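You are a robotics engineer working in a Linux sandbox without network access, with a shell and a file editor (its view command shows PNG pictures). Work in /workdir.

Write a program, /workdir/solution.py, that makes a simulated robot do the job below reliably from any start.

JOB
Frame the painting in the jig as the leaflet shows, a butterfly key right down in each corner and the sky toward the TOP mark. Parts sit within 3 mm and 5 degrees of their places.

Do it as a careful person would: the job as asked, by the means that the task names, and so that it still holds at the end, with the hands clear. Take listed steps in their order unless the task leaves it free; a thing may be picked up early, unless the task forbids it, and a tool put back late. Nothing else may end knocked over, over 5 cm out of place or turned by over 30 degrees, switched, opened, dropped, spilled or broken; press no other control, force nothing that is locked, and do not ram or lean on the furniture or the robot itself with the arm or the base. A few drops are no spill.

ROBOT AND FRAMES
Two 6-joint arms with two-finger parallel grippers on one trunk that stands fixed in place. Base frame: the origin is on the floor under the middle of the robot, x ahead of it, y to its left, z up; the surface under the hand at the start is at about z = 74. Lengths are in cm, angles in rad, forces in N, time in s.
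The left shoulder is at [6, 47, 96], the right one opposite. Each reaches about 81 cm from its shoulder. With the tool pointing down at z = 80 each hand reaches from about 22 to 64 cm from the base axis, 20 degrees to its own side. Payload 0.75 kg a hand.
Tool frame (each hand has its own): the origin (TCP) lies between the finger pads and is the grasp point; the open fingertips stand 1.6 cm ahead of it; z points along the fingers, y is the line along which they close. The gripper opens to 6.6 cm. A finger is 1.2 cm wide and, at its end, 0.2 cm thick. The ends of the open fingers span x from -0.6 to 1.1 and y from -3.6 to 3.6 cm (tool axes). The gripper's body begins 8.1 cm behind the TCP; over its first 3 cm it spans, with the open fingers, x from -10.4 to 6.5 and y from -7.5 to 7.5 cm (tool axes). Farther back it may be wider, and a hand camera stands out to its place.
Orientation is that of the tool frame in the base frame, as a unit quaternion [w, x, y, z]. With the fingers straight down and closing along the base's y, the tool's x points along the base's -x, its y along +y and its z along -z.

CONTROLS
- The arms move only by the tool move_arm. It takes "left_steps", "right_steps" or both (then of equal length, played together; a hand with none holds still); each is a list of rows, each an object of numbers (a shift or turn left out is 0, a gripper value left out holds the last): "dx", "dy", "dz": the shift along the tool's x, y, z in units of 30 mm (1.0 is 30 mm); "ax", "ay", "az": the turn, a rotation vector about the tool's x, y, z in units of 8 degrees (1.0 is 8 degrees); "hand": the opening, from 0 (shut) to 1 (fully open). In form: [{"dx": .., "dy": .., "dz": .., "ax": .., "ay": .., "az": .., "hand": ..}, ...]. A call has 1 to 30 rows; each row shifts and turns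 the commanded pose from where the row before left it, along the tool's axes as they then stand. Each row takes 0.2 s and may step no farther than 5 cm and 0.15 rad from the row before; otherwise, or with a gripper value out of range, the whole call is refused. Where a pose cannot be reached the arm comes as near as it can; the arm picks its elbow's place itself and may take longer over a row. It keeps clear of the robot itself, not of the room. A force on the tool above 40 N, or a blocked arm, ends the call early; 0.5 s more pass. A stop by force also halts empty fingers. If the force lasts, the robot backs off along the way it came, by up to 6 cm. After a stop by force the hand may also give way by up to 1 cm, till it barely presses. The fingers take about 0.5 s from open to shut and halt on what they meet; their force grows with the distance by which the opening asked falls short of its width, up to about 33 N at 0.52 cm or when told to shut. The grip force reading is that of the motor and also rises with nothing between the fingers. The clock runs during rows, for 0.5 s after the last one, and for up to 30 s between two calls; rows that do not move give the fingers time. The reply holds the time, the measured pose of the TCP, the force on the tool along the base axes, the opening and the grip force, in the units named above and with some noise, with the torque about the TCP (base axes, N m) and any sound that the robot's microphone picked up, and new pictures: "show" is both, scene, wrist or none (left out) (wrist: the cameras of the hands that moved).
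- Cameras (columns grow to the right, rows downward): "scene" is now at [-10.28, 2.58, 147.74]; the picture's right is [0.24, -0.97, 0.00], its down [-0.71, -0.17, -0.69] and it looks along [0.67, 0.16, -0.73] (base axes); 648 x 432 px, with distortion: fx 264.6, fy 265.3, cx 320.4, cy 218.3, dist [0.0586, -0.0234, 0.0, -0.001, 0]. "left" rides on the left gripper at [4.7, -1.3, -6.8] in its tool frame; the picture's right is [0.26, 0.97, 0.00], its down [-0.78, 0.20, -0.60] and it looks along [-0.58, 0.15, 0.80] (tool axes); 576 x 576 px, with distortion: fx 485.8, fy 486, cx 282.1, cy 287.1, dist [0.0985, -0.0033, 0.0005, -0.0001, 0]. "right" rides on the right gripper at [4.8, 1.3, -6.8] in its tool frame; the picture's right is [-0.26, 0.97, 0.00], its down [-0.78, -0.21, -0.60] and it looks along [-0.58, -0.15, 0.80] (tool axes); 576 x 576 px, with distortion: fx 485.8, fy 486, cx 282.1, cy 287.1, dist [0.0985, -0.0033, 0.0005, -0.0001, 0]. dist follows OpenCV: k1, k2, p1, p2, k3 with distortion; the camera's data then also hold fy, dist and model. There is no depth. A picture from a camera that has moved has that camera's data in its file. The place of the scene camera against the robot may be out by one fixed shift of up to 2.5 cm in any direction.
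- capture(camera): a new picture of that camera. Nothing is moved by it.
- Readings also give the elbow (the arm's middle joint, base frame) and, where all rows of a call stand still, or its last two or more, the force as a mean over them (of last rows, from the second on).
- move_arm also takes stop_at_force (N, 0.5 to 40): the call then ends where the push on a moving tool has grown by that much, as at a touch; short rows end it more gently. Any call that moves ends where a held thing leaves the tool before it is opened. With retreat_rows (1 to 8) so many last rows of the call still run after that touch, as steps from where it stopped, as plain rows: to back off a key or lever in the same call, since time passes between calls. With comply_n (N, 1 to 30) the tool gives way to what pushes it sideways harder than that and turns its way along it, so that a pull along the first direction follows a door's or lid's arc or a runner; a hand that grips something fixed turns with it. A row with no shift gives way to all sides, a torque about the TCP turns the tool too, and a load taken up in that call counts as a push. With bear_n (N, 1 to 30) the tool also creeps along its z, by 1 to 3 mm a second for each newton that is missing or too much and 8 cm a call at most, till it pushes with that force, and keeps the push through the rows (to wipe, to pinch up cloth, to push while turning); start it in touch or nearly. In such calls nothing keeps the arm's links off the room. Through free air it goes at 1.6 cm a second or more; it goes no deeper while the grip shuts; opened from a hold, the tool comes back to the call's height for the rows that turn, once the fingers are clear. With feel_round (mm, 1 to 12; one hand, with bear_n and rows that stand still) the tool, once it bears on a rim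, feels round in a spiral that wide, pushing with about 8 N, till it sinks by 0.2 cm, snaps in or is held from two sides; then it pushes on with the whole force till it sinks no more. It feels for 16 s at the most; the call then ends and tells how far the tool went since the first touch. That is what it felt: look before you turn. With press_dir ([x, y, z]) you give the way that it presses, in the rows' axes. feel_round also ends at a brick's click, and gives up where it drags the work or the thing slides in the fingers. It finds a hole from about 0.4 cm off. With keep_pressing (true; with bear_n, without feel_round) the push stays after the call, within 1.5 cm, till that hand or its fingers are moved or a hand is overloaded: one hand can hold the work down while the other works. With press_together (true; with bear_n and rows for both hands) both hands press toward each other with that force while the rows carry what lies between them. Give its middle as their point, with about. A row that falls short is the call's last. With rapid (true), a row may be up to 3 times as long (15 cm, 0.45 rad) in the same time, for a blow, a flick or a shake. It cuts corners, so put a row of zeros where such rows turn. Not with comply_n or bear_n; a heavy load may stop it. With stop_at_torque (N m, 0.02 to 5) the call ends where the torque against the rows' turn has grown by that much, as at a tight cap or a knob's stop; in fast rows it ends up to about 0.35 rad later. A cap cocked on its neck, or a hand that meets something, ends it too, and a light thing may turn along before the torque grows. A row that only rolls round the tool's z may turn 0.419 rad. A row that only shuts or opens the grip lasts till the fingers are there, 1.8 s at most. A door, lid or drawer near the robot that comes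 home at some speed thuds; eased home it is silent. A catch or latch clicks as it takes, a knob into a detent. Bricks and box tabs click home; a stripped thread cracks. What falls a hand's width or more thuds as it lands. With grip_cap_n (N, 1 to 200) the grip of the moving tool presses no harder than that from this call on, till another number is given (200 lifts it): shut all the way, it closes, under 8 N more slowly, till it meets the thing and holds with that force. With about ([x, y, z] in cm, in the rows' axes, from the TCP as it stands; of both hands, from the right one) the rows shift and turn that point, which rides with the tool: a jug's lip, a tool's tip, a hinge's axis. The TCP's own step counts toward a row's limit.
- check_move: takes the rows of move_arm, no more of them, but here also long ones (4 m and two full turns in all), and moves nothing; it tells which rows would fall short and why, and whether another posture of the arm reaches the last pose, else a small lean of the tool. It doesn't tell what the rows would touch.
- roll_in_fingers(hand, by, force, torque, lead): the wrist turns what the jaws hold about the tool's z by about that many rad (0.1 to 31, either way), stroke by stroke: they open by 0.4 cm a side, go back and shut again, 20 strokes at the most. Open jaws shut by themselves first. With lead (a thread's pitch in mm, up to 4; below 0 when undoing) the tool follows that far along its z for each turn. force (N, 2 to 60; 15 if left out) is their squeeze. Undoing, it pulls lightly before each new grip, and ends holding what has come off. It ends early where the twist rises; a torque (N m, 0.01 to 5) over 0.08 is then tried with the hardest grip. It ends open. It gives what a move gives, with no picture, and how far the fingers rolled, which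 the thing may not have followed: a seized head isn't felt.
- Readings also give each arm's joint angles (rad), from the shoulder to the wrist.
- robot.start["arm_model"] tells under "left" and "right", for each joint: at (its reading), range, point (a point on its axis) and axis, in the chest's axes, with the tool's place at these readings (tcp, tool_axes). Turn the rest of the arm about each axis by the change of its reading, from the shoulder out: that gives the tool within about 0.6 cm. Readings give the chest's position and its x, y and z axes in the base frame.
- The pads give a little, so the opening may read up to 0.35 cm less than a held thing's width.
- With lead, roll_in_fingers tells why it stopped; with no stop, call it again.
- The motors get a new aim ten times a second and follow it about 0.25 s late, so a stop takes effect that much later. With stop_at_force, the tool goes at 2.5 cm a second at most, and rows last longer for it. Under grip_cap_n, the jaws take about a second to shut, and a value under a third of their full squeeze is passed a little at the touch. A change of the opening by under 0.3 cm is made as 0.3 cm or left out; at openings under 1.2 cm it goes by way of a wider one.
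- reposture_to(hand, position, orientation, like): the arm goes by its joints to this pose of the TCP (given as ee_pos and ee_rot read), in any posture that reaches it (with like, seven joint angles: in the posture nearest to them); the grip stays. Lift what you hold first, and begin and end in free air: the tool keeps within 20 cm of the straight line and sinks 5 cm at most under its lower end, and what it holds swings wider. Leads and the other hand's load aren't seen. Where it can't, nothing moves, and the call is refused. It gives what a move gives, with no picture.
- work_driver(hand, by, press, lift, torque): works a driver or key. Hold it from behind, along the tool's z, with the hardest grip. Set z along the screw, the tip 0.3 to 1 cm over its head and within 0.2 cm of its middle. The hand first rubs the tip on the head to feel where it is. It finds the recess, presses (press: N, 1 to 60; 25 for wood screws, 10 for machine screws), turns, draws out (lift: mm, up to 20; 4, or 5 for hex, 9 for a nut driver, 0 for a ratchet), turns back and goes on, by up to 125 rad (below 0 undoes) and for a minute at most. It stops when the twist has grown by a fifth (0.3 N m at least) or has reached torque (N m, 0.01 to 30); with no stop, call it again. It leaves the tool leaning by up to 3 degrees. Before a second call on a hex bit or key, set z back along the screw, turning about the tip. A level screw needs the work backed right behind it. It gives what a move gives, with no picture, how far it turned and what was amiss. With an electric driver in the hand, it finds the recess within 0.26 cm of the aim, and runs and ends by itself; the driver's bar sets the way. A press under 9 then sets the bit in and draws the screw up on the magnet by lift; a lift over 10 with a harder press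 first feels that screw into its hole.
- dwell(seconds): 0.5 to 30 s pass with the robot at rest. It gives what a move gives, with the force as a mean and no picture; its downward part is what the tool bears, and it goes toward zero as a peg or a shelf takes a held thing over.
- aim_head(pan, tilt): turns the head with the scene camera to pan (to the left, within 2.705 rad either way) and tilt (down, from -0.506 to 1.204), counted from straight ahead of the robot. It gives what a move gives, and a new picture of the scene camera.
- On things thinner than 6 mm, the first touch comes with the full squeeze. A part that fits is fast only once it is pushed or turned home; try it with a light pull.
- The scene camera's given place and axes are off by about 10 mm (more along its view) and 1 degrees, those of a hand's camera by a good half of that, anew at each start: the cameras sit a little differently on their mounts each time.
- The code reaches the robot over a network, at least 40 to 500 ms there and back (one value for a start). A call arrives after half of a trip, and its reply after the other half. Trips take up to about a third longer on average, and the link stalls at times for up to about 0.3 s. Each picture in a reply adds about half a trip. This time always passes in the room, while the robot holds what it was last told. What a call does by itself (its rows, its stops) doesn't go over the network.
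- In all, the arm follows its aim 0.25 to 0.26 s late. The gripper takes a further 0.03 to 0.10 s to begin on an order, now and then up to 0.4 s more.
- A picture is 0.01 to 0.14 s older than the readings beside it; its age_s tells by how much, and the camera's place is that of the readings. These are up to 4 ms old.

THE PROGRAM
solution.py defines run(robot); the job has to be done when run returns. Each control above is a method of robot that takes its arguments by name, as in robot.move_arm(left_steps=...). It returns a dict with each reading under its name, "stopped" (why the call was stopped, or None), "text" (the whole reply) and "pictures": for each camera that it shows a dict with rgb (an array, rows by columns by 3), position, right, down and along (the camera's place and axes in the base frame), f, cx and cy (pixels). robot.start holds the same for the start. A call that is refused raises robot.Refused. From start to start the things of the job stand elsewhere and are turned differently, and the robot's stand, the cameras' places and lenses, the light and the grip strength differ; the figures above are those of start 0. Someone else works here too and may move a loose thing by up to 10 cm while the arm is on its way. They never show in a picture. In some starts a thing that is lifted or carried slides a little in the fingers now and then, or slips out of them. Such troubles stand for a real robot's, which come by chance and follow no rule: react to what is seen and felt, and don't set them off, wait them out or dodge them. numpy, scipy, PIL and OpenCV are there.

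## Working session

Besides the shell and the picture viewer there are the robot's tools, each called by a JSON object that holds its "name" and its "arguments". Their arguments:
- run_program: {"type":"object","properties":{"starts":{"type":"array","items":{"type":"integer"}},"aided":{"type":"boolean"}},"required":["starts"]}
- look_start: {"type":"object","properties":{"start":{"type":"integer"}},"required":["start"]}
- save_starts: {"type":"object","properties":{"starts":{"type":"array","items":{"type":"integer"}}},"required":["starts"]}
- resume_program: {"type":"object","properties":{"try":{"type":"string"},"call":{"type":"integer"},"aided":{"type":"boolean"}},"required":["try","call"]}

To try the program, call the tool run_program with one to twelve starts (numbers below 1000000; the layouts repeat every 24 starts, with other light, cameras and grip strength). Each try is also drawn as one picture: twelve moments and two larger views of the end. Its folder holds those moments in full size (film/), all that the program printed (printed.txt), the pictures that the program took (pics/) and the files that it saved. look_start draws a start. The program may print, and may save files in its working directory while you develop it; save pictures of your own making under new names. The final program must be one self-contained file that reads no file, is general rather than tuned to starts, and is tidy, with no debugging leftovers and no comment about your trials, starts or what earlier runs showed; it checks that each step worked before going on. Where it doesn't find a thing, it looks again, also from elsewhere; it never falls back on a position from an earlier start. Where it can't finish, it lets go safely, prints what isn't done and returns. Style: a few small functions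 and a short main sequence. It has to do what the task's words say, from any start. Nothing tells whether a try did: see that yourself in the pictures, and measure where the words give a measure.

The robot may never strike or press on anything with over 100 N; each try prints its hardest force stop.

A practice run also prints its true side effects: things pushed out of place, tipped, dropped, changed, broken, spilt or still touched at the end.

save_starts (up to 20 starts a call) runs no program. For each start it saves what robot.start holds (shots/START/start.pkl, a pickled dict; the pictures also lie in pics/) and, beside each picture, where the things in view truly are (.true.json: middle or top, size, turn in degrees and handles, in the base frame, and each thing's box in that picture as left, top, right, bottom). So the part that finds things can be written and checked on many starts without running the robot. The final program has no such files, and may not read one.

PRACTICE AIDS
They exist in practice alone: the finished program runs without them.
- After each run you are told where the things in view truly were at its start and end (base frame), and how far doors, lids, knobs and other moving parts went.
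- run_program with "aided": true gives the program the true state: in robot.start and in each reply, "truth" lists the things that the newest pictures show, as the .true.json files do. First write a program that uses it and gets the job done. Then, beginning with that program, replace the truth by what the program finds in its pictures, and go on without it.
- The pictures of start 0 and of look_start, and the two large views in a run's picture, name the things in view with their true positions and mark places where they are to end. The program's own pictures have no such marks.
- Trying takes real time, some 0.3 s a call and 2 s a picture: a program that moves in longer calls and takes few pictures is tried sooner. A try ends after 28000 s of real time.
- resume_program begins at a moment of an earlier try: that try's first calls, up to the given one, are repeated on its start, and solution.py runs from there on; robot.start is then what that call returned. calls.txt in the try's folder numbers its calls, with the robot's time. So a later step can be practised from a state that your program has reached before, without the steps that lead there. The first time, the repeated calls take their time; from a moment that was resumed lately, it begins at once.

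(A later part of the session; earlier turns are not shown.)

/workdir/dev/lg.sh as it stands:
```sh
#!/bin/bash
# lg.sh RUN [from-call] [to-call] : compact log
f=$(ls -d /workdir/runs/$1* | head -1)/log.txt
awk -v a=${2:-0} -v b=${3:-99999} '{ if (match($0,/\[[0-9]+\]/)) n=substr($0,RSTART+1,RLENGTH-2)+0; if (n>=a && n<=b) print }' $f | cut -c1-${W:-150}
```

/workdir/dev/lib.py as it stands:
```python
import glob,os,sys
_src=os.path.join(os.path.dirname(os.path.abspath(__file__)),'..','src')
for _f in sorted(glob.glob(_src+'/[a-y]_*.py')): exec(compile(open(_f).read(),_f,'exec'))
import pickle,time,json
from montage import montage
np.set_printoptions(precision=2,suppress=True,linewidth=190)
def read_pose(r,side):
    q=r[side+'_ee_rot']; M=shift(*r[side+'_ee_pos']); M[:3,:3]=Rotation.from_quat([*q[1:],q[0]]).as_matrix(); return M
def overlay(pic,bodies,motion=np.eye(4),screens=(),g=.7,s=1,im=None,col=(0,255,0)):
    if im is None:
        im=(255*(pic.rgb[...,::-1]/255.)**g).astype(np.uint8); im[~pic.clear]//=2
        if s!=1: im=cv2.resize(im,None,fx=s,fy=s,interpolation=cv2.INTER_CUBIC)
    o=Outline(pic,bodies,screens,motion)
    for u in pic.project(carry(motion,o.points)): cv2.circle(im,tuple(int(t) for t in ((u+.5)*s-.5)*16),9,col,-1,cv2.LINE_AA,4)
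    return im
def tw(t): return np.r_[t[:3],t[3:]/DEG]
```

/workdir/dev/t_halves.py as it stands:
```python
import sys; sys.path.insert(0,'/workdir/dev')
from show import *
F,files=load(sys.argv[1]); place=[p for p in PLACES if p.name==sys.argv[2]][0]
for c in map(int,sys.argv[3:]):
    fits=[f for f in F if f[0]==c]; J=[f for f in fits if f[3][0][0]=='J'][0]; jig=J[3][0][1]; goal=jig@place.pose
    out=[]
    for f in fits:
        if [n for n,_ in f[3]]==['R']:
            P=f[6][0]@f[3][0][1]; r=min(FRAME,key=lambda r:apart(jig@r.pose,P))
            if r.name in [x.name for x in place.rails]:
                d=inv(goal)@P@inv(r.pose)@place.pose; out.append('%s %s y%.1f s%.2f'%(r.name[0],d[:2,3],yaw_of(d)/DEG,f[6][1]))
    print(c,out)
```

View /workdir/runs/024_start12/film.png

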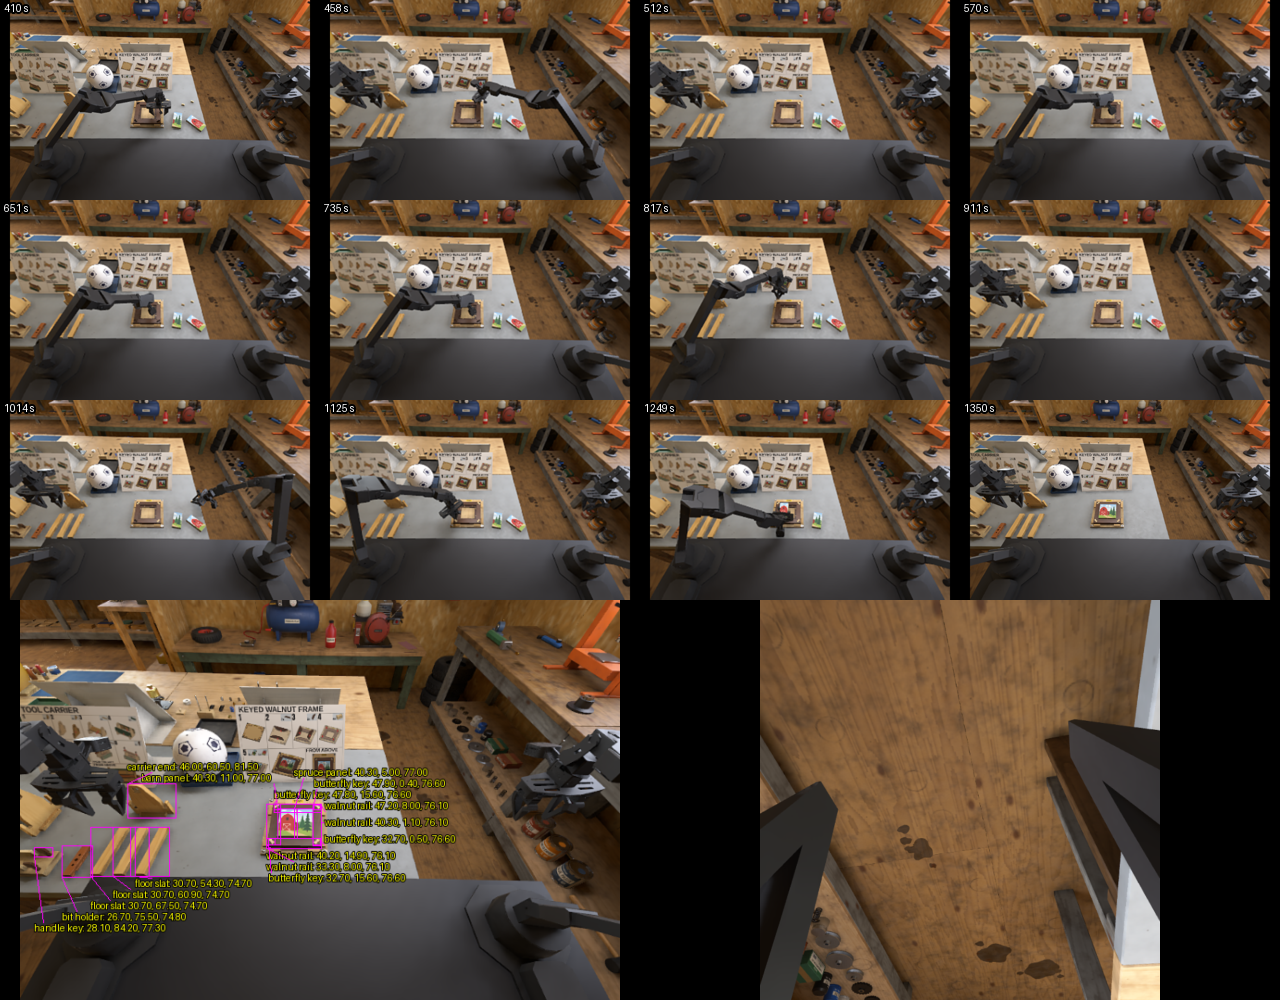

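```bash
cd /workdir; W=135 dev/lg.sh 024 | grep "####\|pick \|put \|=on\|line_up\|feel\|STOP\|TROUBLE\|=bear\|misfit" | cut -c1-135 | head -130
```

```text
[279] #### fill top right key t=413 real=3
[286] pick right key (53.55 -7.35 74.00 y71.0 t0.0) tilt 20 x 0.1 w 1.0
  [294] =on r 0.0 off [ 0.01 -0.08 -0.04] [0.3 0.1 0.1] F[-5. -4.  2.]
[296] put top right key (48.80 -0.13 75.80 y44.4 t0.0)
  [312] =line_up (48.80 -0.17 77.29 y44.3 t0.6) truth [([47.9, 0.4, 78.0], 44.0, 3)]
  [313] =on r 0.0 off [-0.17 -0.1  -0.02] [0.2 0.1 0.3] F[-4. -3.  6.]
  [320] =on r 0.0 off [ 0.03  0.05 -0.2 ] [ 0.1 -0.1 -0.2] F[-0. -0.  1.]
  [322] =bear 77.27 [48.82 -0.09 77.32]
[325] =misfit [0.03 0.01] (48.84 -0.09 75.80 y44.4 t0.1) off (-0.01 -0.02 0.00 y0.1 t0.1)
[325] #### fill top left key t=504 real=109
[325] pick left key (58.65 -2.12 74.00 y53.0 t0.0) tilt -40 x -0.0 w 2.2
  [334] =on l 0.0 off [ 0.04 -0.07  0.08] [-0.2 -0.3 -0.1] F[-4.  3.  0.]
[336] put top left key (48.96 14.99 75.80 y134.4 t0.0)
  [356] =line_up (48.98 14.92 77.22 y134.5 t0.3) truth [([47.9, 15.4, 78.0], 135.0, 1)]
  [357] =on l 0.0 off [ 0.04 -0.07  0.31] [-0.4  0.2  0.5] F[-4.  4.  6.]
  [377] =line_up (49.08 14.91 77.11 y134.4 t0.7) truth [([47.9, 15.4, 78.1], 135.0, 2)]
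  [378] =on l 0.0 off [ 0.02 -0.08  0.4 ] [-0.  -0.2  0.6] F[-5.  3.  7.]
  [378] feel_down 
  [404] =line_up (49.10 14.85 77.29 y134.5 t0.6) truth [([47.9, 15.4, 78.3], 135.0, 2)]
  [405] =on l 0.0 off [ 0.11 -0.06  0.39] [-0.  -0.4  0.5] F[-3.  2.  6.]
  [420] =line_up (49.09 14.90 77.27 y134.6 t0.8) truth [([47.8, 15.4, 78.3], 135.0, 2)]
  [421] =on l 0.0 off [ 0.09 -0.11  0.4 ] [-0.1 -0.6  0.7] F[-3.  2.  6.]
  [421] feel_down 
  [438] =line_up (49.06 14.95 77.27 y134.0 t0.6) truth [([47.9, 15.5, 78.1], 135.0, 2)]
  [439] =on l 0.0 off [ 0.04 -0.01  0.52] [-0.1 -0.2  0.2] F[-4.  5.  8.]
  [460] =line_up (49.08 14.85 77.26 y134.2 t0.5) truth [([47.9, 15.4, 78.1], 135.0, 1)]
  [461] =on l 0.0 off [ 0.07 -0.06  0.56] [-0.  -0.4  0.4] F[-5.  4.  9.]
  [461] feel_down 
  [463] TROUBLE the key does not go in
[463] put table (47.00 22.00 74.00 y-15.0 t0.0)
  [472] =line_up (47.04 21.93 75.14 y-14.6 t0.6) truth [([45.9, 22.5, 76.0], -14.0, 2)]
  [473] =on l 0.0 off [ 0.15 -0.07 -0.05] [-0.1 -0.1  0.2] F[-5.  2.  6.]
[475] pick left key (47.16 21.93 74.00 y-14.8 t0.0) tilt -10 x -0.1 w 1.0
  [482] =on l 0.0 off [ 0.04  0.02 -0.01] [-0.3 -0.1 -0.2] F[-6.  3.  1.]
[484] put top left key (49.08 14.90 75.80 y-45.6 t0.0)
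  [499] =line_up (49.05 14.89 77.03 y-45.5 t0.4) truth [([48.0, 15.4, 77.8], -45.0, 1)]
  [500] =on l 0.0 off [ 0.01 -0.04  0.51] [ 0.  -0.1 -0. ] F[ 3. -2.  9.]
  [505] =line_up (49.11 14.86 77.30 y-45.5 t0.4) truth [([48.0, 15.4, 78.2], -45.0, 5)]
  [506] =on l 0.0 off [ 0.02 -0.05  0.49] [ 0.1 -0.4 -0. ] F[ 1.  1. 11.]
  [506] feel_down 
  [511] =line_up (49.09 14.86 77.31 y-45.5 t0.4) truth [([48.1, 15.4, 78.2], -45.0, 7)]
  [512] =on l 0.0 off [-0.02 -0.07  0.51] [ 0.2 -0.1 -0. ] F[-1.  2. 10.]
  [521] =line_up (49.11 14.93 77.07 y-45.8 t0.2) truth [([48.1, 15.5, 78.0], -46.0, 8)]
  [522] =on l 0.0 off [-0.23  0.11 -0.18] [ 0.4  0.1 -0.1] F[ 2. -2.  7.]
  [529] =on l 0.0 off [ 0.04  0.04 -0.12] [-0.1  0.3  0.1] F[0. 0. 1.]
  [531] =bear 77.33 [49.07 14.97 77.4 ]
[534] =misfit [0.05 0.01] (48.94 15.05 75.81 y133.7 t0.2) off (0.03 0.00 0.01 y-0.8 t0.2)
[534] #### fill bottom right key t=905 real=590
[534] pick right key (49.47 -18.73 74.00 y70.1 t0.0) tilt -10 x -0.1 w 1.0
  [543] =on r 0.0 off [ 0.08  0.01 -0.02] [ 0.1 -0.1 -0.5] F[-5. -4.  1.]
[545] put bottom right key (33.68 0.05 75.80 y-45.4 t0.0)
  [558] =line_up (33.71 0.11 77.18 y-45.0 t0.6) truth [([32.7, 0.5, 78.0], 135.0, 2)]
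  [559] =on r 0.0 off [-0.01 -0.24 -0.28] [-0.2  0.  -0. ] F[-1. -1.  2.]
  [566] =on r 0.0 off [-0.08  0.   -0.01] [-0.3 -0.1  0.3] F[1. 1. 2.]
  [568] =bear 77.19 [33.49 -0.04 77.25]
  [574] =on r 0.0 off [-0.04  0.01 -0.09] [-0.1  0.4  0. ] F[-0.  1.  2.]
  [576] =bear 77.17 [33.62  0.   77.25]
  [582] =on r 0.0 off [-0.05 -0.   -0.18] [-0.3  0.3 -0.1] F[0. 2. 2.]
  [584] =bear 77.18 [33.64  0.03 77.27]
[587] =misfit [0.08 0.03] (33.76 0.11 75.82 y-43.8 t0.3) off (0.03 -0.03 0.02 y1.7 t0.3)
[587] #### fill bottom left key t=998 real=683
[587] pick right key (52.51 -26.34 74.00 y59.7 t0.0) tilt -35 x 0.2 w 1.0
  [595] =on r 0.0 off [ 0.05 -0.04  0.05] [-0.  -0.  -0.3] F[-3. -1.  3.]
[597] put bottom left key (33.77 15.25 75.80 y44.7 t0.0)
  [615] =line_up (33.87 15.23 77.17 y44.7 t0.1) truth [([32.8, 15.6, 77.8], 45.0, 13)]
    [616] STOP None clock: 1054.0|left_ee_pos: [25.87, 49.94, 102.13]|left_ee_rot: [0.002, 0.004, 1.0, 0.001]|left_contact_force: [-0.1
    [617] TROUBLE the right arm was stopped: out of reach
  [617] TROUBLE the right arm was stopped: out of reach
[617] put table (27.00 4.00 74.00 y120.0 t0.0)
  [627] =line_up (27.03 4.15 75.00 y120.0 t0.5) truth [([25.9, 4.8, 75.9], 120.0, 13)]
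  [628] =on r 0.0 off [0.03 0.17 0.03] [ 0.1 -0.1  0.1] F[-2. -4.  3.]
[630] pick left key (27.03 4.17 74.00 y120.1 t0.0) tilt -10 x 0.1 w 1.0
  [638] =on l 0.0 off [-0.02  0.02 -0.01] [ 0.1 -0.4 -0. ] F[-2.  4.  1.]
[640] put bottom left key (33.80 15.28 75.80 y-135.3 t0.0)
  [647] =line_up (33.80 15.27 77.28 y-135.4 t0.4) truth [([32.7, 15.5, 78.1], -135.0, 1)]
  [648] =on l 0.0 off [-0.03  0.15 -0.13] [-0.   0.5  0.2] F[ 0. -0.  7.]
  [655] =on l 0.0 off [-0.02 -0.01 -0.14] [-0.1 -0.2 -0.2] F[ 0. -1.  4.]
  [657] =bear 77.39 [33.79 15.26 77.43]
[660] =misfit [0.03 0.01] (33.83 15.22 75.81 y-135.7 t0.1) off (-0.01 0.02 0.01 y-0.4 t0.1)
[660] #### fill barn panel t=1135 real=831
[663] pick right barn panel (33.25 -25.41 74.00 y45.2 t0.0) tilt -10 x -0.1 w 5.8
  [669] =on r 0.0 off [-0.01 -0.04  0.04] [ 0.1 -0.3  0.2] F[-2. -2.  2.]
[671] put table (53.00 -12.00 74.00 y-60.0 t0.0)
  [678] =line_up (53.08 -12.01 75.05 y-60.1 t0.5) truth [([52.0, -11.6, 76.1], -149.0, 1)]
  [679] =on r 0.0 off [ 0.11 -0.02 -0.01] [ 0.1  0.1 -0.4] F[1. 1. 6.]
[681] pick left barn panel (53.10 -12.02 74.00 y-60.4 t0.0) tilt -40 x -2.7 w 5.8
  [690] =on l 0.0 off [ 0.08 -0.01 -0.06] [0.2 0.2 0.3] F[-6.  7.  2.]
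[692] put barn panel (41.40 10.60 76.00 y-0.5 t0.0)
  [729] =line_up (41.49 10.44 77.22 y-0.7 t0.6) truth [([40.3, 10.9, 78.3], -90.0, 1)]
  [730] =on l 0.0 off [-0.01  0.05 -0.06] [0.  0.1 0.2] F[-2.  3.  2.]
[733] =misfit [0.09 0.02] (41.46 10.53 75.94 y-0.3 t0.7) off (0.06 -0.03 -0.06 y0.2 t0.7)
[733] #### fill spruce panel t=1270 real=991
[733] pick right spruce panel (35.54 -13.03 74.00 y-12.2 t0.0) tilt -30 x 0.2 w 5.8
    [741] STOP None clock: 1291.4|left_ee_pos: [26.01, 49.87, 102.19]|left_ee_rot: [-0.001, 0.0, 1.0, 0.002]|left_contact_force: [1.5, 
    [742] TROUBLE the right arm was stopped: out of reach
  [742] TROUBLE the right arm was stopped: out of reach
[742] pick right spruce panel (35.74 -13.09 74.00 y-12.1 t0.0) tilt -30 x 0.2 w 5.8
  [751] =on r 0.0 off [-0.   -0.08 -0.04] [ 0.2  0.3 -0.2] F[-2. -3.  2.]
[753] put spruce panel (41.35 4.56 76.00 y-0.5 t0.0)
  [771] =line_up (41.40 4.52 77.21 y-0.4 t0.2) truth [([40.3, 5.0, 78.2], -90.0, 0)]
  [772] =on r 0.0 off [-0.02  0.    0.  ] [-0.1 -0.3 -0.2] F[-3. -7.  0.]
[775] =misfit [ 0.04 -0.01] (41.36 4.59 75.90 y-0.6 t0.8) off (0.02 0.02 -0.10 y-0.1 t0.8)
[777] #### end t=1350 real=1087
```

```bash
cd /workdir; grep -n "^616\|^741\|^ *616\|^ *741" runs/024_start12/calls.txt | cut -c1-300; head -3 runs/024_start12/calls.txt | cut -c1-300; W=135 dev/lg.sh 024 336 357 | grep "=to\|align K\|JR" | cut -c1-100; echo; W=135 dev/lg.sh 024 692 729 | grep "=to\|align P\|route" | cut -c1-100; python3 dev/t_halves.py 024 "top left key" 341 343 356 377 404 420 438 460 499 505 511 521;  W=135 dev/lg.sh 024 587 616 | grep "align K\|route\|fingers" | cut -c1-100; W=135 dev/lg.sh 024 733 742 | grep "=to\|route" | cut -c1-100
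```

```text
616:616 1054.0 s move_arm
741:741 1291.4 s move_arm
1 0.8 s reposture_to
2 2.4 s move_arm
3 3.2 s move_arm
  [337] =align K pic337 s0.68 n92 d[ 0.    0.04 -0.1 ] r[ 0.3  0.2 -0.2]
  [337] =align JRRRRK pic337 s0.61 n168 d[ 0.02 -0.05 -0.01] r[0.  0.1 0.2]
  [339] =align K pic339 s0.39 n88 d[-0.12  0.02 -0.09] r[-0.1  0.5 -0.2]
  [339] =align K pic339 s0.51 n83 d[ 0.01 -0.02 -0.48] r[-0.8  0.8 -0. ]
  [339] =align K pic339 s0.55 n84 d[ 0.04 -0.03 -0.55] r[-0.9  1.  -0.2]
  [339] =align JRRRRK pic339 s0.68 n226 d[ 0.05 -0.22 -0.11] r[-0.4 -0.1 -0.5]
  [341] =to l 2.1 off [-0.08 -0.19  0.11] [-0.3 -0.1 -0.5] F[-4.  5.  3.]
  [342] =align K pic342 s0.56 n89 d[-0.    0.02 -0.04] r[-0.1  0.1  0.1]
  [342] =align K pic342 s0.59 n87 d[ 0.04  0.   -0.15] r[-0.4  0.2 -0.1]
  [342] =align K pic342 s0.59 n86 d[ 0.04 -0.01 -0.13] r[-0.4  0.2 -0.1]
  [342] =align JRRRRK pic342 s0.67 n249 d[ 0.02 -0.03  0.02] r[-0.1 -0.1 -0.2]
    [343] =to l 0.9 off [ 0.02 -0.06 -0.04] [-0.2 -0.2  0.1] F[-2.  2.  2.]
    [344] =align K pic344 s0.63 n89 d[-0.01  0.02 -0.04] r[-0.   0.3 -0. ]
    [344] =align JRRRRK pic344 s0.67 n275 d[ 0.   -0.04 -0.03] r[ 0.1 -0.1  0.1]
    [346] =to l 0.9 off [ 0.05 -0.03  0.01] [-0.  -0.1 -0.1] F[-4.  4.  2.]
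    [347] =align K pic347 s0.63 n89 d[-0.01  0.01 -0.02] r[-0.2  0.2  0.1]
    [347] =align JRRRRK pic347 s0.66 n274 d[ 0.02 -0.06 -0.02] r[-0. -0. -0.]
    [349] =to l 0.9 off [-0.01  0.01 -0.07] [-0.1 -0.1  0.1] F[-4.  4.  1.]
    [350] =align K pic350 s0.62 n86 d[-0.    0.   -0.01] r[-0.1  0.2 -0.1]
    [350] =align JRRRRK pic350 s0.66 n283 d[ 0.02 -0.05  0.04] r[-0.  0. -0.]
    [352] =to l 0.9 off [0.02 0.01 0.08] [ 0.  -0.   0.2] F[-4.  4.  2.]
    [353] =align K pic353 s0.62 n88 d[ 0.01  0.   -0.02] r[-0.   0.1 -0.2]
    [353] =align JRRRRK pic353 s0.67 n274 d[-0.01 -0.06 -0.02] r[-0.1 -0.  -0. ]
    [355] =to l 0.9 off [-0.06 -0.03  0.01] [0.2 0.2 0.1] F[-2.  4.  2.]
    [356] =align K pic356 s0.65 n89 d[-0.01  0.02 -0.03] r[-0.1  0.3  0. ]
    [356] =align JRRRRK pic356 s0.66 n283 d[-0.01 -0.02  0.03] r[ 0.  0. -0.]

  [693] =align P pic693 s0.81 n187 d[ 0.08  0.03 -0.08] r[-0.1 -0.7  0.2]
  [695] =route l q[ 1.14  0.47  1.93 -1.14  0.69 -1.14] miss [ 4. -6. -2. -2. -1. 13.]
  [696] =align P pic696 s0.80 n259 d[ 0.07  0.14 -0.37] r[1.2 3.8 0.4]
  [698] =to l 2.3 off [ 0.01 -0.23 -0.09] [ 0.2  0.2 -0.2] F[-3.  3.  1.]
  [699] =align P pic699 s0.83 n260 d[ 0.09  0.13 -0.36] r[1.1 3.8 0.4]
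    [701] =to l 1.1 off [-0.03 -0.02  0.07] [-0.5 -0.1  0.1] F[-2.  3.  2.]
    [702] =align P pic702 s0.84 n260 d[ 0.09  0.13 -0.36] r[1.1 3.9 0.4]
    [704] =to l 1.1 off [-0.   -0.01  0.02] [ 0.5 -0.1 -0.2] F[-2.  3.  2.]
    [705] =align P pic705 s0.84 n260 d[ 0.09  0.14 -0.36] r[1.1 3.9 0.4]
    [707] =to l 1.1 off [-0.01 -0.07  0.04] [-0.2 -0.2 -0.1] F[-2.  2.  1.]
    [708] =align P pic708 s0.84 n260 d[ 0.09  0.13 -0.36] r[1.1 3.9 0.4]
    [710] =to l 1.1 off [-0.   -0.01  0.1 ] [ 0.2 -0.4  0. ] F[-1.  2.  0.]
    [711] =align P pic711 s0.84 n259 d[ 0.09  0.14 -0.36] r[1.1 3.9 0.4]
    [713] =to l 1.1 off [-0.01 -0.05  0.1 ] [ 0.1  0.  -0.1] F[-2.  2.  1.]
    [714] =align P pic714 s0.84 n261 d[ 0.09  0.14 -0.36] r[1.1 3.9 0.4]
    [716] =to l 1.1 off [ 0.01 -0.06  0.04] [-0.1 -0.1 -0.1] F[-2.  4.  2.]
    [717] =align P pic717 s0.84 n259 d[ 0.09  0.13 -0.36] r[1.2 3.8 0.4]
    [719] =to l 1.1 off [-0.01 -0.06  0.1 ] [-0.2 -0.1 -0. ] F[-1.  2.  2.]
    [720] =align P pic720 s0.84 n261 d[ 0.09  0.13 -0.36] r[1.1 3.9 0.4]
    [722] =to l 1.1 off [0.02 0.02 0.02] [0.3 0.1 0.2] F[-2.  3.  2.]
    [723] =align P pic723 s0.85 n260 d[ 0.09  0.13 -0.36] r[1.2 3.9 0.4]
    [725] =to l 1.1 off [-0.01 -0.07  0.04] [-0.2  0.2 -0.2] F[-2.  3.  2.]
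    [726] =align P pic726 s0.85 n260 d[ 0.09  0.13 -0.36] r[1.1 3.8 0.4]
    [728] =to l 1.1 off [ 0.03 -0.03 -0.  ] [ 0.2 -0.1 -0.2] F[-3.  2.  2.]
    [729] =align P pic729 s0.86 n261 d[ 0.09  0.13 -0.36] r[1.2 3.9 0.4]
[587] =align K pic587 s0.74 n155 d[ 0.04 -0.    0.02] r[-0.3  0.1  1.7]
  [588] =route r q[0.23 0.43 1.95 0.98 0.51 1.57] miss [-4. -5.  3.  8.  8. -3.]
    [589] =align K pic589 s0.62 n149 d[ 0.48 -0.43  0.06] r[-0.1 -0.1 -0.3]
    [591] =align K pic591 s0.58 n179 d[-0.04  0.    0.04] r[ 0.   0.1 -0.2]
  [596] =fingers_to 0.00 -> 0.94
  [598] =align K pic598 s0.53 n119 d[ 0.04 -0.01 -0.  ] r[-0.4 -0.1  0.3]
  [598] =align K pic598 s0.58 n123 d[ 0.01 -0.08  0.03] r[-2.7  1.5  0.6]
  [598] =align K pic598 s0.57 n123 d[-0.   -0.09  0.04] r[-3.2  2.   0.7]
  [600] =route r q[ 1.24  0.96  0.91 -0.34  0.7  -2.44] miss [ -1. -10.  13.   4.  -2.   6.]
  [601] =align K pic601 s0.52 n105 d[ 0.04 -0.01 -0.05] r[ 0.  -0.2  0.6]
  [601] =align K pic601 s0.51 n101 d[ 0.07  0.05 -0.14] r[ 1.7 -1.8  0.3]
  [601] =align K pic601 s0.52 n105 d[ 0.12  0.15 -0.25] r[ 4.3 -4.1  0.1]
  [604] =align K pic604 s0.51 n106 d[ 0.04 -0.02 -0.04] r[ 0.1 -0.3  0.8]
  [604] =align K pic604 s0.60 n115 d[-0.03 -0.1  -0.02] r[-3.   2.9  1. ]
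  [604] =align K pic604 s0.58 n117 d[-0.03 -0.09 -0.02] r[-2.8  3.   1.1]
    [609] =align K pic609 s0.57 n115 d[ 0.   -0.01 -0.01] r[-0.1  0.1  0.3]
    [609] =align K pic609 s0.56 n115 d[-0.   -0.   -0.02] r[-0.1  0.1  0.3]
    [609] =align K pic609 s0.57 n116 d[-0.   -0.   -0.03] r[-0.1  0.1  0.3]
    [612] =align K pic612 s0.56 n117 d[-0.   -0.01 -0.02] r[-0.1  0.1  0.2]
    [612] =align K pic612 s0.56 n114 d[-0.   -0.   -0.03] r[-0.1  0.1  0.2]
    [612] =align K pic612 s0.56 n117 d[-0.   -0.   -0.03] r[-0.1  0.1  0.2]
    [615] =align K pic615 s0.54 n115 d[-0.   -0.01 -0.02] r[-0.2  0.1  0.2]
    [615] =align K pic615 s0.55 n114 d[-0.   -0.01 -0.04] r[-0.2  0.1  0.3]
    [615] =align K pic615 s0.55 n114 d[-0.   -0.01 -0.04] r[-0.2  0.1  0.3]
  [734] =route l q[-0.15 -0.52  2.19  0.    1.47 -0.15] miss [-11.  -3.  11.   4.  -8.  -8.]
  [735] =route r q[ 1.16  0.42  1.89 -0.72  0.81 -1.23] miss [-3. -1. -0. -0. -0.  3.]
  [738] =to r 3.3 off [-0.06  0.08 -0.12] [ 0.1 -0.3  0.2] F[-1. -2.  1.]
  [740] =to r 0.9 off [-0.01 -0.13 -0.  ] [ 0.   0.2 -0.5] F[-3. -3.  2.]Traceback (most recent call last):
  File "/workdir/dev/t_halves.py", line 5, in <module>
    fits=[f for f in F if f[0]==c]; J=[f for f in fits if f[3][0][0]=='J'][0]; jig=J[3][0][1]; goal=jig@place.pose
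                                      ~~~~~~~~~~~~~~~~~~~~~~~~~~~~~~~~~~~~^^^
IndexError: list index out of range
```

```bash
cd /workdir; sed -i "s/J=\[f for f in fits if f\[3\]\[0\]\[0\]=='J'\]\[0\]; jig=J\[3\]\[0\]\[1\]/jig=[f for f in F if f[3][0][0]=='J'][-1][3][0][1]/; s/if \[n for n,_ in f\[3\]\]==\['R'\]:/if [n for n,_ in f[3]]==['R'] and len(f[5])==3:/" dev/t_halves.py; python3 dev/t_halves.py 024 "top left key" 339 342 356 377 404 420 438 460 499 505 511 521 534; python3 dev/show.py 024 598 615 356 499 521 647 c=110 s=2.6 w=K cols=3 o=KR
```

```text
339 ['t [-0.21  0.02] y-0.4 s0.62']
342 ['t [-0.19  0.02] y-0.4 s0.65']
356 ['t [-0.13  0.04] y0.3 s0.63']
377 ['t [-0.18  0.  ] y-0.1 s0.66']
404 ['t [-0.24  0.06] y-0.0 s0.64']
420 ['t [-0.23  0.04] y0.0 s0.65']
438 ['t [-0.22  0.05] y-0.1 s0.69']
460 ['t [-0.25  0.1 ] y-0.1 s0.71']
499 []
505 []
511 []
521 []
534 ['t [-0.12  0.02] y0.0 s0.75', 'l [ 0.01 -0.03] y-0.1 s0.78']
```

View /workdir/dev/m.png

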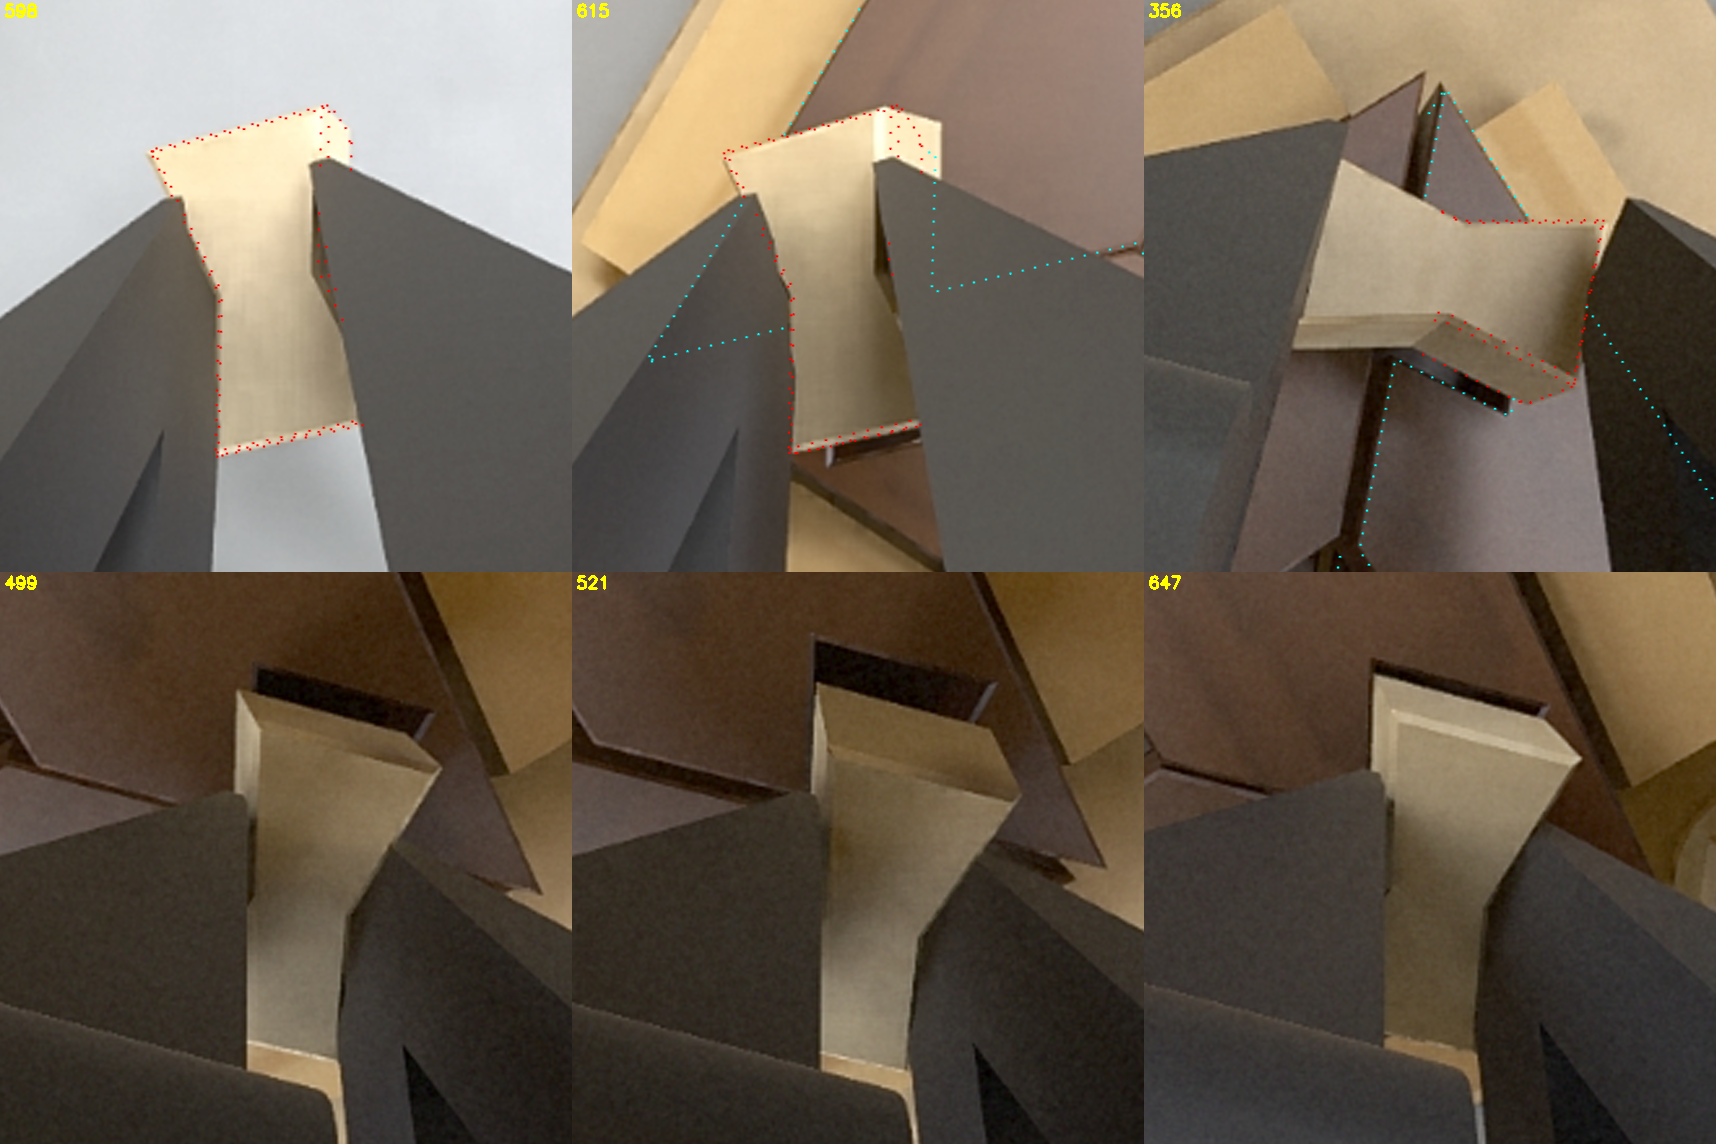

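```bash
cd /workdir; ls; wc -l src/*; ls dev runs; cat src/a_geometry.py src/b_shapes.py
```

```text
dev
pics
runs
shots
solution.py
src
start0
   79 src/a_geometry.py
  149 src/b_shapes.py
  219 src/c_vision.py
   66 src/d_kinematics.py
   90 src/e_finding.py
  279 src/f_arm.py
   70 src/g_maps.py
  199 src/h_bench.py
  214 src/i_plan.py
  149 src/j_search.py
  221 src/k_skills.py
   42 src/z_main.py
 1777 total
dev:
base.py
build.py
cam.py
crop.py
ed.py
fing.py
fing2.py
jig.pkl
jigs.pkl
kin.py
lg.sh
lib.py
m.png
m2.png
meas.py
montage.py
rail.pkl
show.py
src_v1
src_v2
t_bare.py
t_cls.py
t_col.py
t_fine.py
t_fine2.py
t_fine3.py
t_fine4.py
t_fine5.py
t_fine6.py
t_fine7.py
t_gap.py
t_halves.py
t_ident.py
t_ident2.py
t_jig.py
t_keyscore.py
t_keyshape.py
t_kin.py
t_ks2.py
t_mount.py
t_obst.py
t_plan.py
t_spot.py
t_spot2.py
t_step.py
t_top.py
views.pkl
x_debug.py
x_fine.py
x_ident.py
x_keytest.py

runs:
002_start1
004_start0
005_start12
006_start12
006_start36
007_start1
007_start2
007_start3
008_start12
009_start12
010_start12
011_start12
012_start12
013_start12
014_start12
015_start12
016_start12
017_start12
018_start12
019_start12
020_start12
021_start12
022_start12
023_start12
024_start12
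"""Frame a two-panel painting in a jig: four mitred rails, four butterfly keys, two panels.

Lengths are in cm and angles in rad. A pose is a 4 x 4 matrix in the base frame.
"""
import itertools
from collections import namedtuple

import cv2
import numpy as np
from numpy.linalg import inv, norm
from scipy.spatial import ConvexHull
from scipy.spatial.transform import Rotation

DEG = np.pi / 180
TABLE = 74.0
RANDOM = np.random.default_rng(1)


# ---------------------------------------------------------------- poses

def shift(x=0.0, y=0.0, z=0.0):
    pose = np.eye(4)
    pose[:3, 3] = x, y, z
    return pose


def turn(axis, angle):
    """Pose (or stack of poses) turned about axis 0, 1 or 2."""
    angle = np.asarray(angle, float)
    pose = np.broadcast_to(np.eye(4), angle.shape + (4, 4)).copy()
    i, j = (axis + 1) % 3, (axis + 2) % 3
    pose[..., i, i] = pose[..., j, j] = np.cos(angle)
    pose[..., j, i], pose[..., i, j] = np.sin(angle), -np.sin(angle)
    return pose


def planar(x, y, z, yaw):
    return shift(x, y, z) @ turn(2, yaw)


def yaw_of(pose):
    return np.arctan2(pose[1, 0], pose[0, 0])


def wrap(angle, period=2 * np.pi):
    return (angle + period / 2) % period - period / 2


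def carry(pose, points):
    """Points taken from a pose's frame into its parent's."""
    return np.asarray(points, float) @ pose[:3, :3].T + pose[:3, 3]


def screw(twist, centre=np.zeros(3)):
    """The motion that shifts `centre` by twist[:3] and turns about it by twist[3:]."""
    pose = np.eye(4)
    pose[:3, :3] = Rotation.from_rotvec(twist[3:]).as_matrix()
    pose[:3, 3] = twist[:3] + centre - pose[:3, :3] @ centre
    return pose


def between(start, end):
    """Shift and rotation vector, in the base axes, from one pose to another."""
    rotation = Rotation.from_matrix(end[:3, :3] @ start[:3, :3].T)
    return np.r_[end[:3, 3] - start[:3, 3], rotation.as_rotvec()]


STILL = np.zeros((0, 6))


def wobble(pose, shifts, turns):
    """Twists about the base origin: typical shifts along, and turns about, a pose's axes."""
    axes = pose[:3, :3].T
    moves = np.c_[axes * np.reshape(shifts, (-1, 1)), np.zeros((3, 3))]
    spins = axes * np.reshape(turns, (-1, 1))
    modes = np.r_[moves, np.c_[np.cross(pose[:3, 3], spins), spins]]
    return modes[norm(modes, axis=1) > 0]


# ---------------------------------------------------------------- shapes

class Shape:
    """Visible edges, sampled every millimetre, and the convex solids that hide them."""

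    def __init__(self, edges, solids):
        points, tangents = [], []
        for a, b in edges:
            n = max(2, int(norm(b - a) / 0.1))
            points.append(a + np.outer((np.arange(n) + 0.5) / n, b - a))
            tangents.append(np.tile((b - a) / norm(b - a), (n, 1)))
        self.points, self.tangents = np.concatenate(points), np.concatenate(tangents)
        self.solids = solids
        self.planes = [np.unique(ConvexHull(s).equations.round(5), axis=0) for s in solids]
        self.radius = norm(np.concatenate(solids), axis=1).max()

    def hides(self, eye, points):
        """Which points lie behind the shape as seen from the eye (all in the shape's frame)."""
        hidden = np.zeros(len(points), bool)
        for planes in self.planes:
            a = planes[:, :3] @ eye + planes[:, 3] + 0.02
            b = points @ planes[:, :3].T + planes[:, 3] + 0.02
            t = a / np.where(a == b, 1e-9, a - b)
            enter = np.where(a > 0, np.where(b <= 0, t, 1), 0).max(1)
            leave = np.where((a <= 0) & (b > 0), t, 1).min(1)
            hidden |= enter < leave
        return hidden

    def gap(self, points):
        """Rough signed distance of points from the shape."""
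        return np.min([(points @ p[:, :3].T + p[:, 3]).max(-1) for p in self.planes], axis=0)


Body = namedtuple("Body", "shape pose")


def level(outline, z):
    return np.array([(x, y, z) for x, y in outline], float)


def prism(outline, low, high):
    return np.r_[level(outline, low), level(outline, high)]


def ring(corners):
    return list(zip(corners, np.roll(corners, -1, axis=0)))


def oblong(x0, x1, y0, y1):
    return [(x0, y0), (x1, y0), (x1, y1), (x0, y1)]


def box_edges(outline, low, high):
    foot, top = level(outline, low), level(outline, high)
    return ring(foot) + ring(top) + list(zip(foot, top))


HALF = 9.05
RAIL_TOP, RAIL_FACE, LEDGE_TOP, RAIL_WIDTH = 1.8, 3.0, 0.8, 4.3
SOCKET_FLOOR, SOCKET_FROM_TIP = 0.6, 2.1
KEY_HEIGHT, PANEL_HEIGHT, PLATE, BLOCK_TOP = 1.6, 2.0, 1.2, 0.8


def rail_shape():
    """Origin under the middle of the outer face; x along the rail, y toward its ledge."""
    tip = np.array([HALF, 0.0])
    along, into = np.array([-1, 1]) / np.sqrt(2), np.array([-1, -1]) / np.sqrt(2)
    socket = [tip + along * (SOCKET_FROM_TIP + s) + into * d
              for s, d in ((-0.41, 0), (-0.70, 1.135), (0.70, 1.135), (0.41, 0))]
    end = [tip, *socket, np.array([HALF - RAIL_FACE, RAIL_FACE])]
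    knee = np.array([HALF - RAIL_WIDTH, RAIL_WIDTH])
    flip = np.array([-1, 1])
    foot = [tip, knee, knee * flip, tip * flip]
    ledge = level([end[-1], knee, knee * flip, end[-1] * flip], LEDGE_TOP)
    edges = ring(level(end + [p * flip for p in end[::-1]], RAIL_TOP - 0.015))
    edges += ring(level(foot, 0)) + ring(ledge)[:3]
    solids = [prism(foot, 0, SOCKET_FLOOR),
              prism([end[-1], knee, knee * flip, end[-1] * flip], 0, LEDGE_TOP),
              prism([socket[2], socket[3], end[-1], end[-1] * flip, socket[3] * flip,
                     socket[2] * flip], 0, RAIL_TOP),
              prism([(socket[1][0], 0), socket[1], socket[2], socket[2] * flip,
                     socket[1] * flip, (-socket[1][0], 0)], 0, RAIL_TOP),
              prism(oblong(-6, 6, 0, RAIL_FACE), 0, RAIL_TOP)]
    for side in (1, flip):
        edges += [prism([tip * side], 0, RAIL_TOP), prism([knee * side], 0, LEDGE_TOP)]
        solids.append(prism(np.array([tip, socket[0], socket[1], (socket[1][0], 0)]) * side,
                            0, RAIL_TOP))
        pin = np.array([3.0, 3.65]) * side
        around = np.array([(np.cos(a), np.sin(a)) for a in np.arange(8) * np.pi / 4])
        edges += ring(level(pin + 0.16 * around, 1.38))
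        solids.append(np.r_[prism(pin + 0.3 * around, 0.7, 1.2), level(pin + 0.15 * around, 1.38)])
    return Shape(edges, solids)


def key_shape():
    """Origin under the waist; x from end to end. The foot is chamfered, the top bevelled."""
    def bow(inset, z):
        half, waist = 1.1 - inset, 0.385 - 1.03 * inset
        wing = waist + 0.243 * half
        return level([(half, wing), (0, waist), (-half, wing),
                      (-half, -wing), (0, -waist), (half, -wing)], z)
    bows = np.array([bow(0.13, 0), bow(0, 0.3), bow(0, KEY_HEIGHT - 0.09), bow(0.04, KEY_HEIGHT)])
    edges = [edge for corners in bows for edge in ring(corners)]
    edges += [edge for i in (0, 2, 3, 5) for edge in zip(bows[:, i], bows[1:, i])]
    return Shape(edges, [bows[:, half].reshape(-1, 3) for half in ([0, 1, 4, 5], [1, 2, 3, 4])])


def panel_shape():
    """Origin under the middle; x toward the sky."""
    outline = oblong(-5.95, 5.95, -2.925, 2.925)
    return Shape(box_edges(outline, 0, PANEL_HEIGHT), [prism(outline, 0, PANEL_HEIGHT)])


def jig_shape():
    """Origin on the plate in the middle of the frame; x toward the TOP mark."""
    plate = oblong(-11.1, 12.9, -11.1, 11.1)
    edges = ring(level(plate, 0)) + ring(level(plate, -PLATE))
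    edges += ring(level(oblong(11.0, 12.4, -2.19, 2.19), 0))
    solids = [prism(plate, -PLATE, 0)]
    section = [(9.12, 0), (9.12, 0.5), (9.34, BLOCK_TOP), (10.54, BLOCK_TOP), (10.54, 0)]
    for quarter, side in itertools.product(range(4), (1, -1)):
        a, b = (carry(turn(2, quarter * np.pi / 2), [(x, side * y, z) for x, z in section])
                for y in (4.58, 8.58))
        edges += ring(a) + ring(b) + list(zip(a, b))
        solids.append(np.r_[a, b])
    return Shape(edges, solids)


TIP = np.array([0.37, 0.0, 1.6])


def finger_shape():
    """The finger on the tool's +y side when shut, in the tool frame."""
    near, far, back = (0.87, 0, 1.61), (-0.13, 0, 1.59), (0.87, 0.152, 1.61)
    roots = [(1.855, 0.527, -3.475), (-1.925, 0.492, -3.54), (1.9, 2.404, -3.475), (-1.925, 2.4, -3.54)]
    edges = np.array([(near, far), (near, back), (near, roots[0]), (far, roots[1]),
                      (back, roots[2]), ((0.244, 0.178, -0.153), (0.898, 0.527, -3.49))])
    blade = [near, far, back, (-0.13, 0.152, 1.59), *roots]
    heel = [*roots, *((x, y, z) for x, z in ((3.6, -4.85), (3.6, -5.8), (-2.2, -5.8)) for y in (0.55, 2.9))]
    return Shape(edges, [np.array(blade), np.array(heel)])


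RAIL, KEY, PANEL, JIG, FINGER = rail_shape(), key_shape(), panel_shape(), jig_shape(), finger_shape()


def fingers(tool, gap):
    return [Body(FINGER, tool @ np.diag([1, side, 1, 1]) @ shift(y=gap / 2)) for side in (1, -1)]
```

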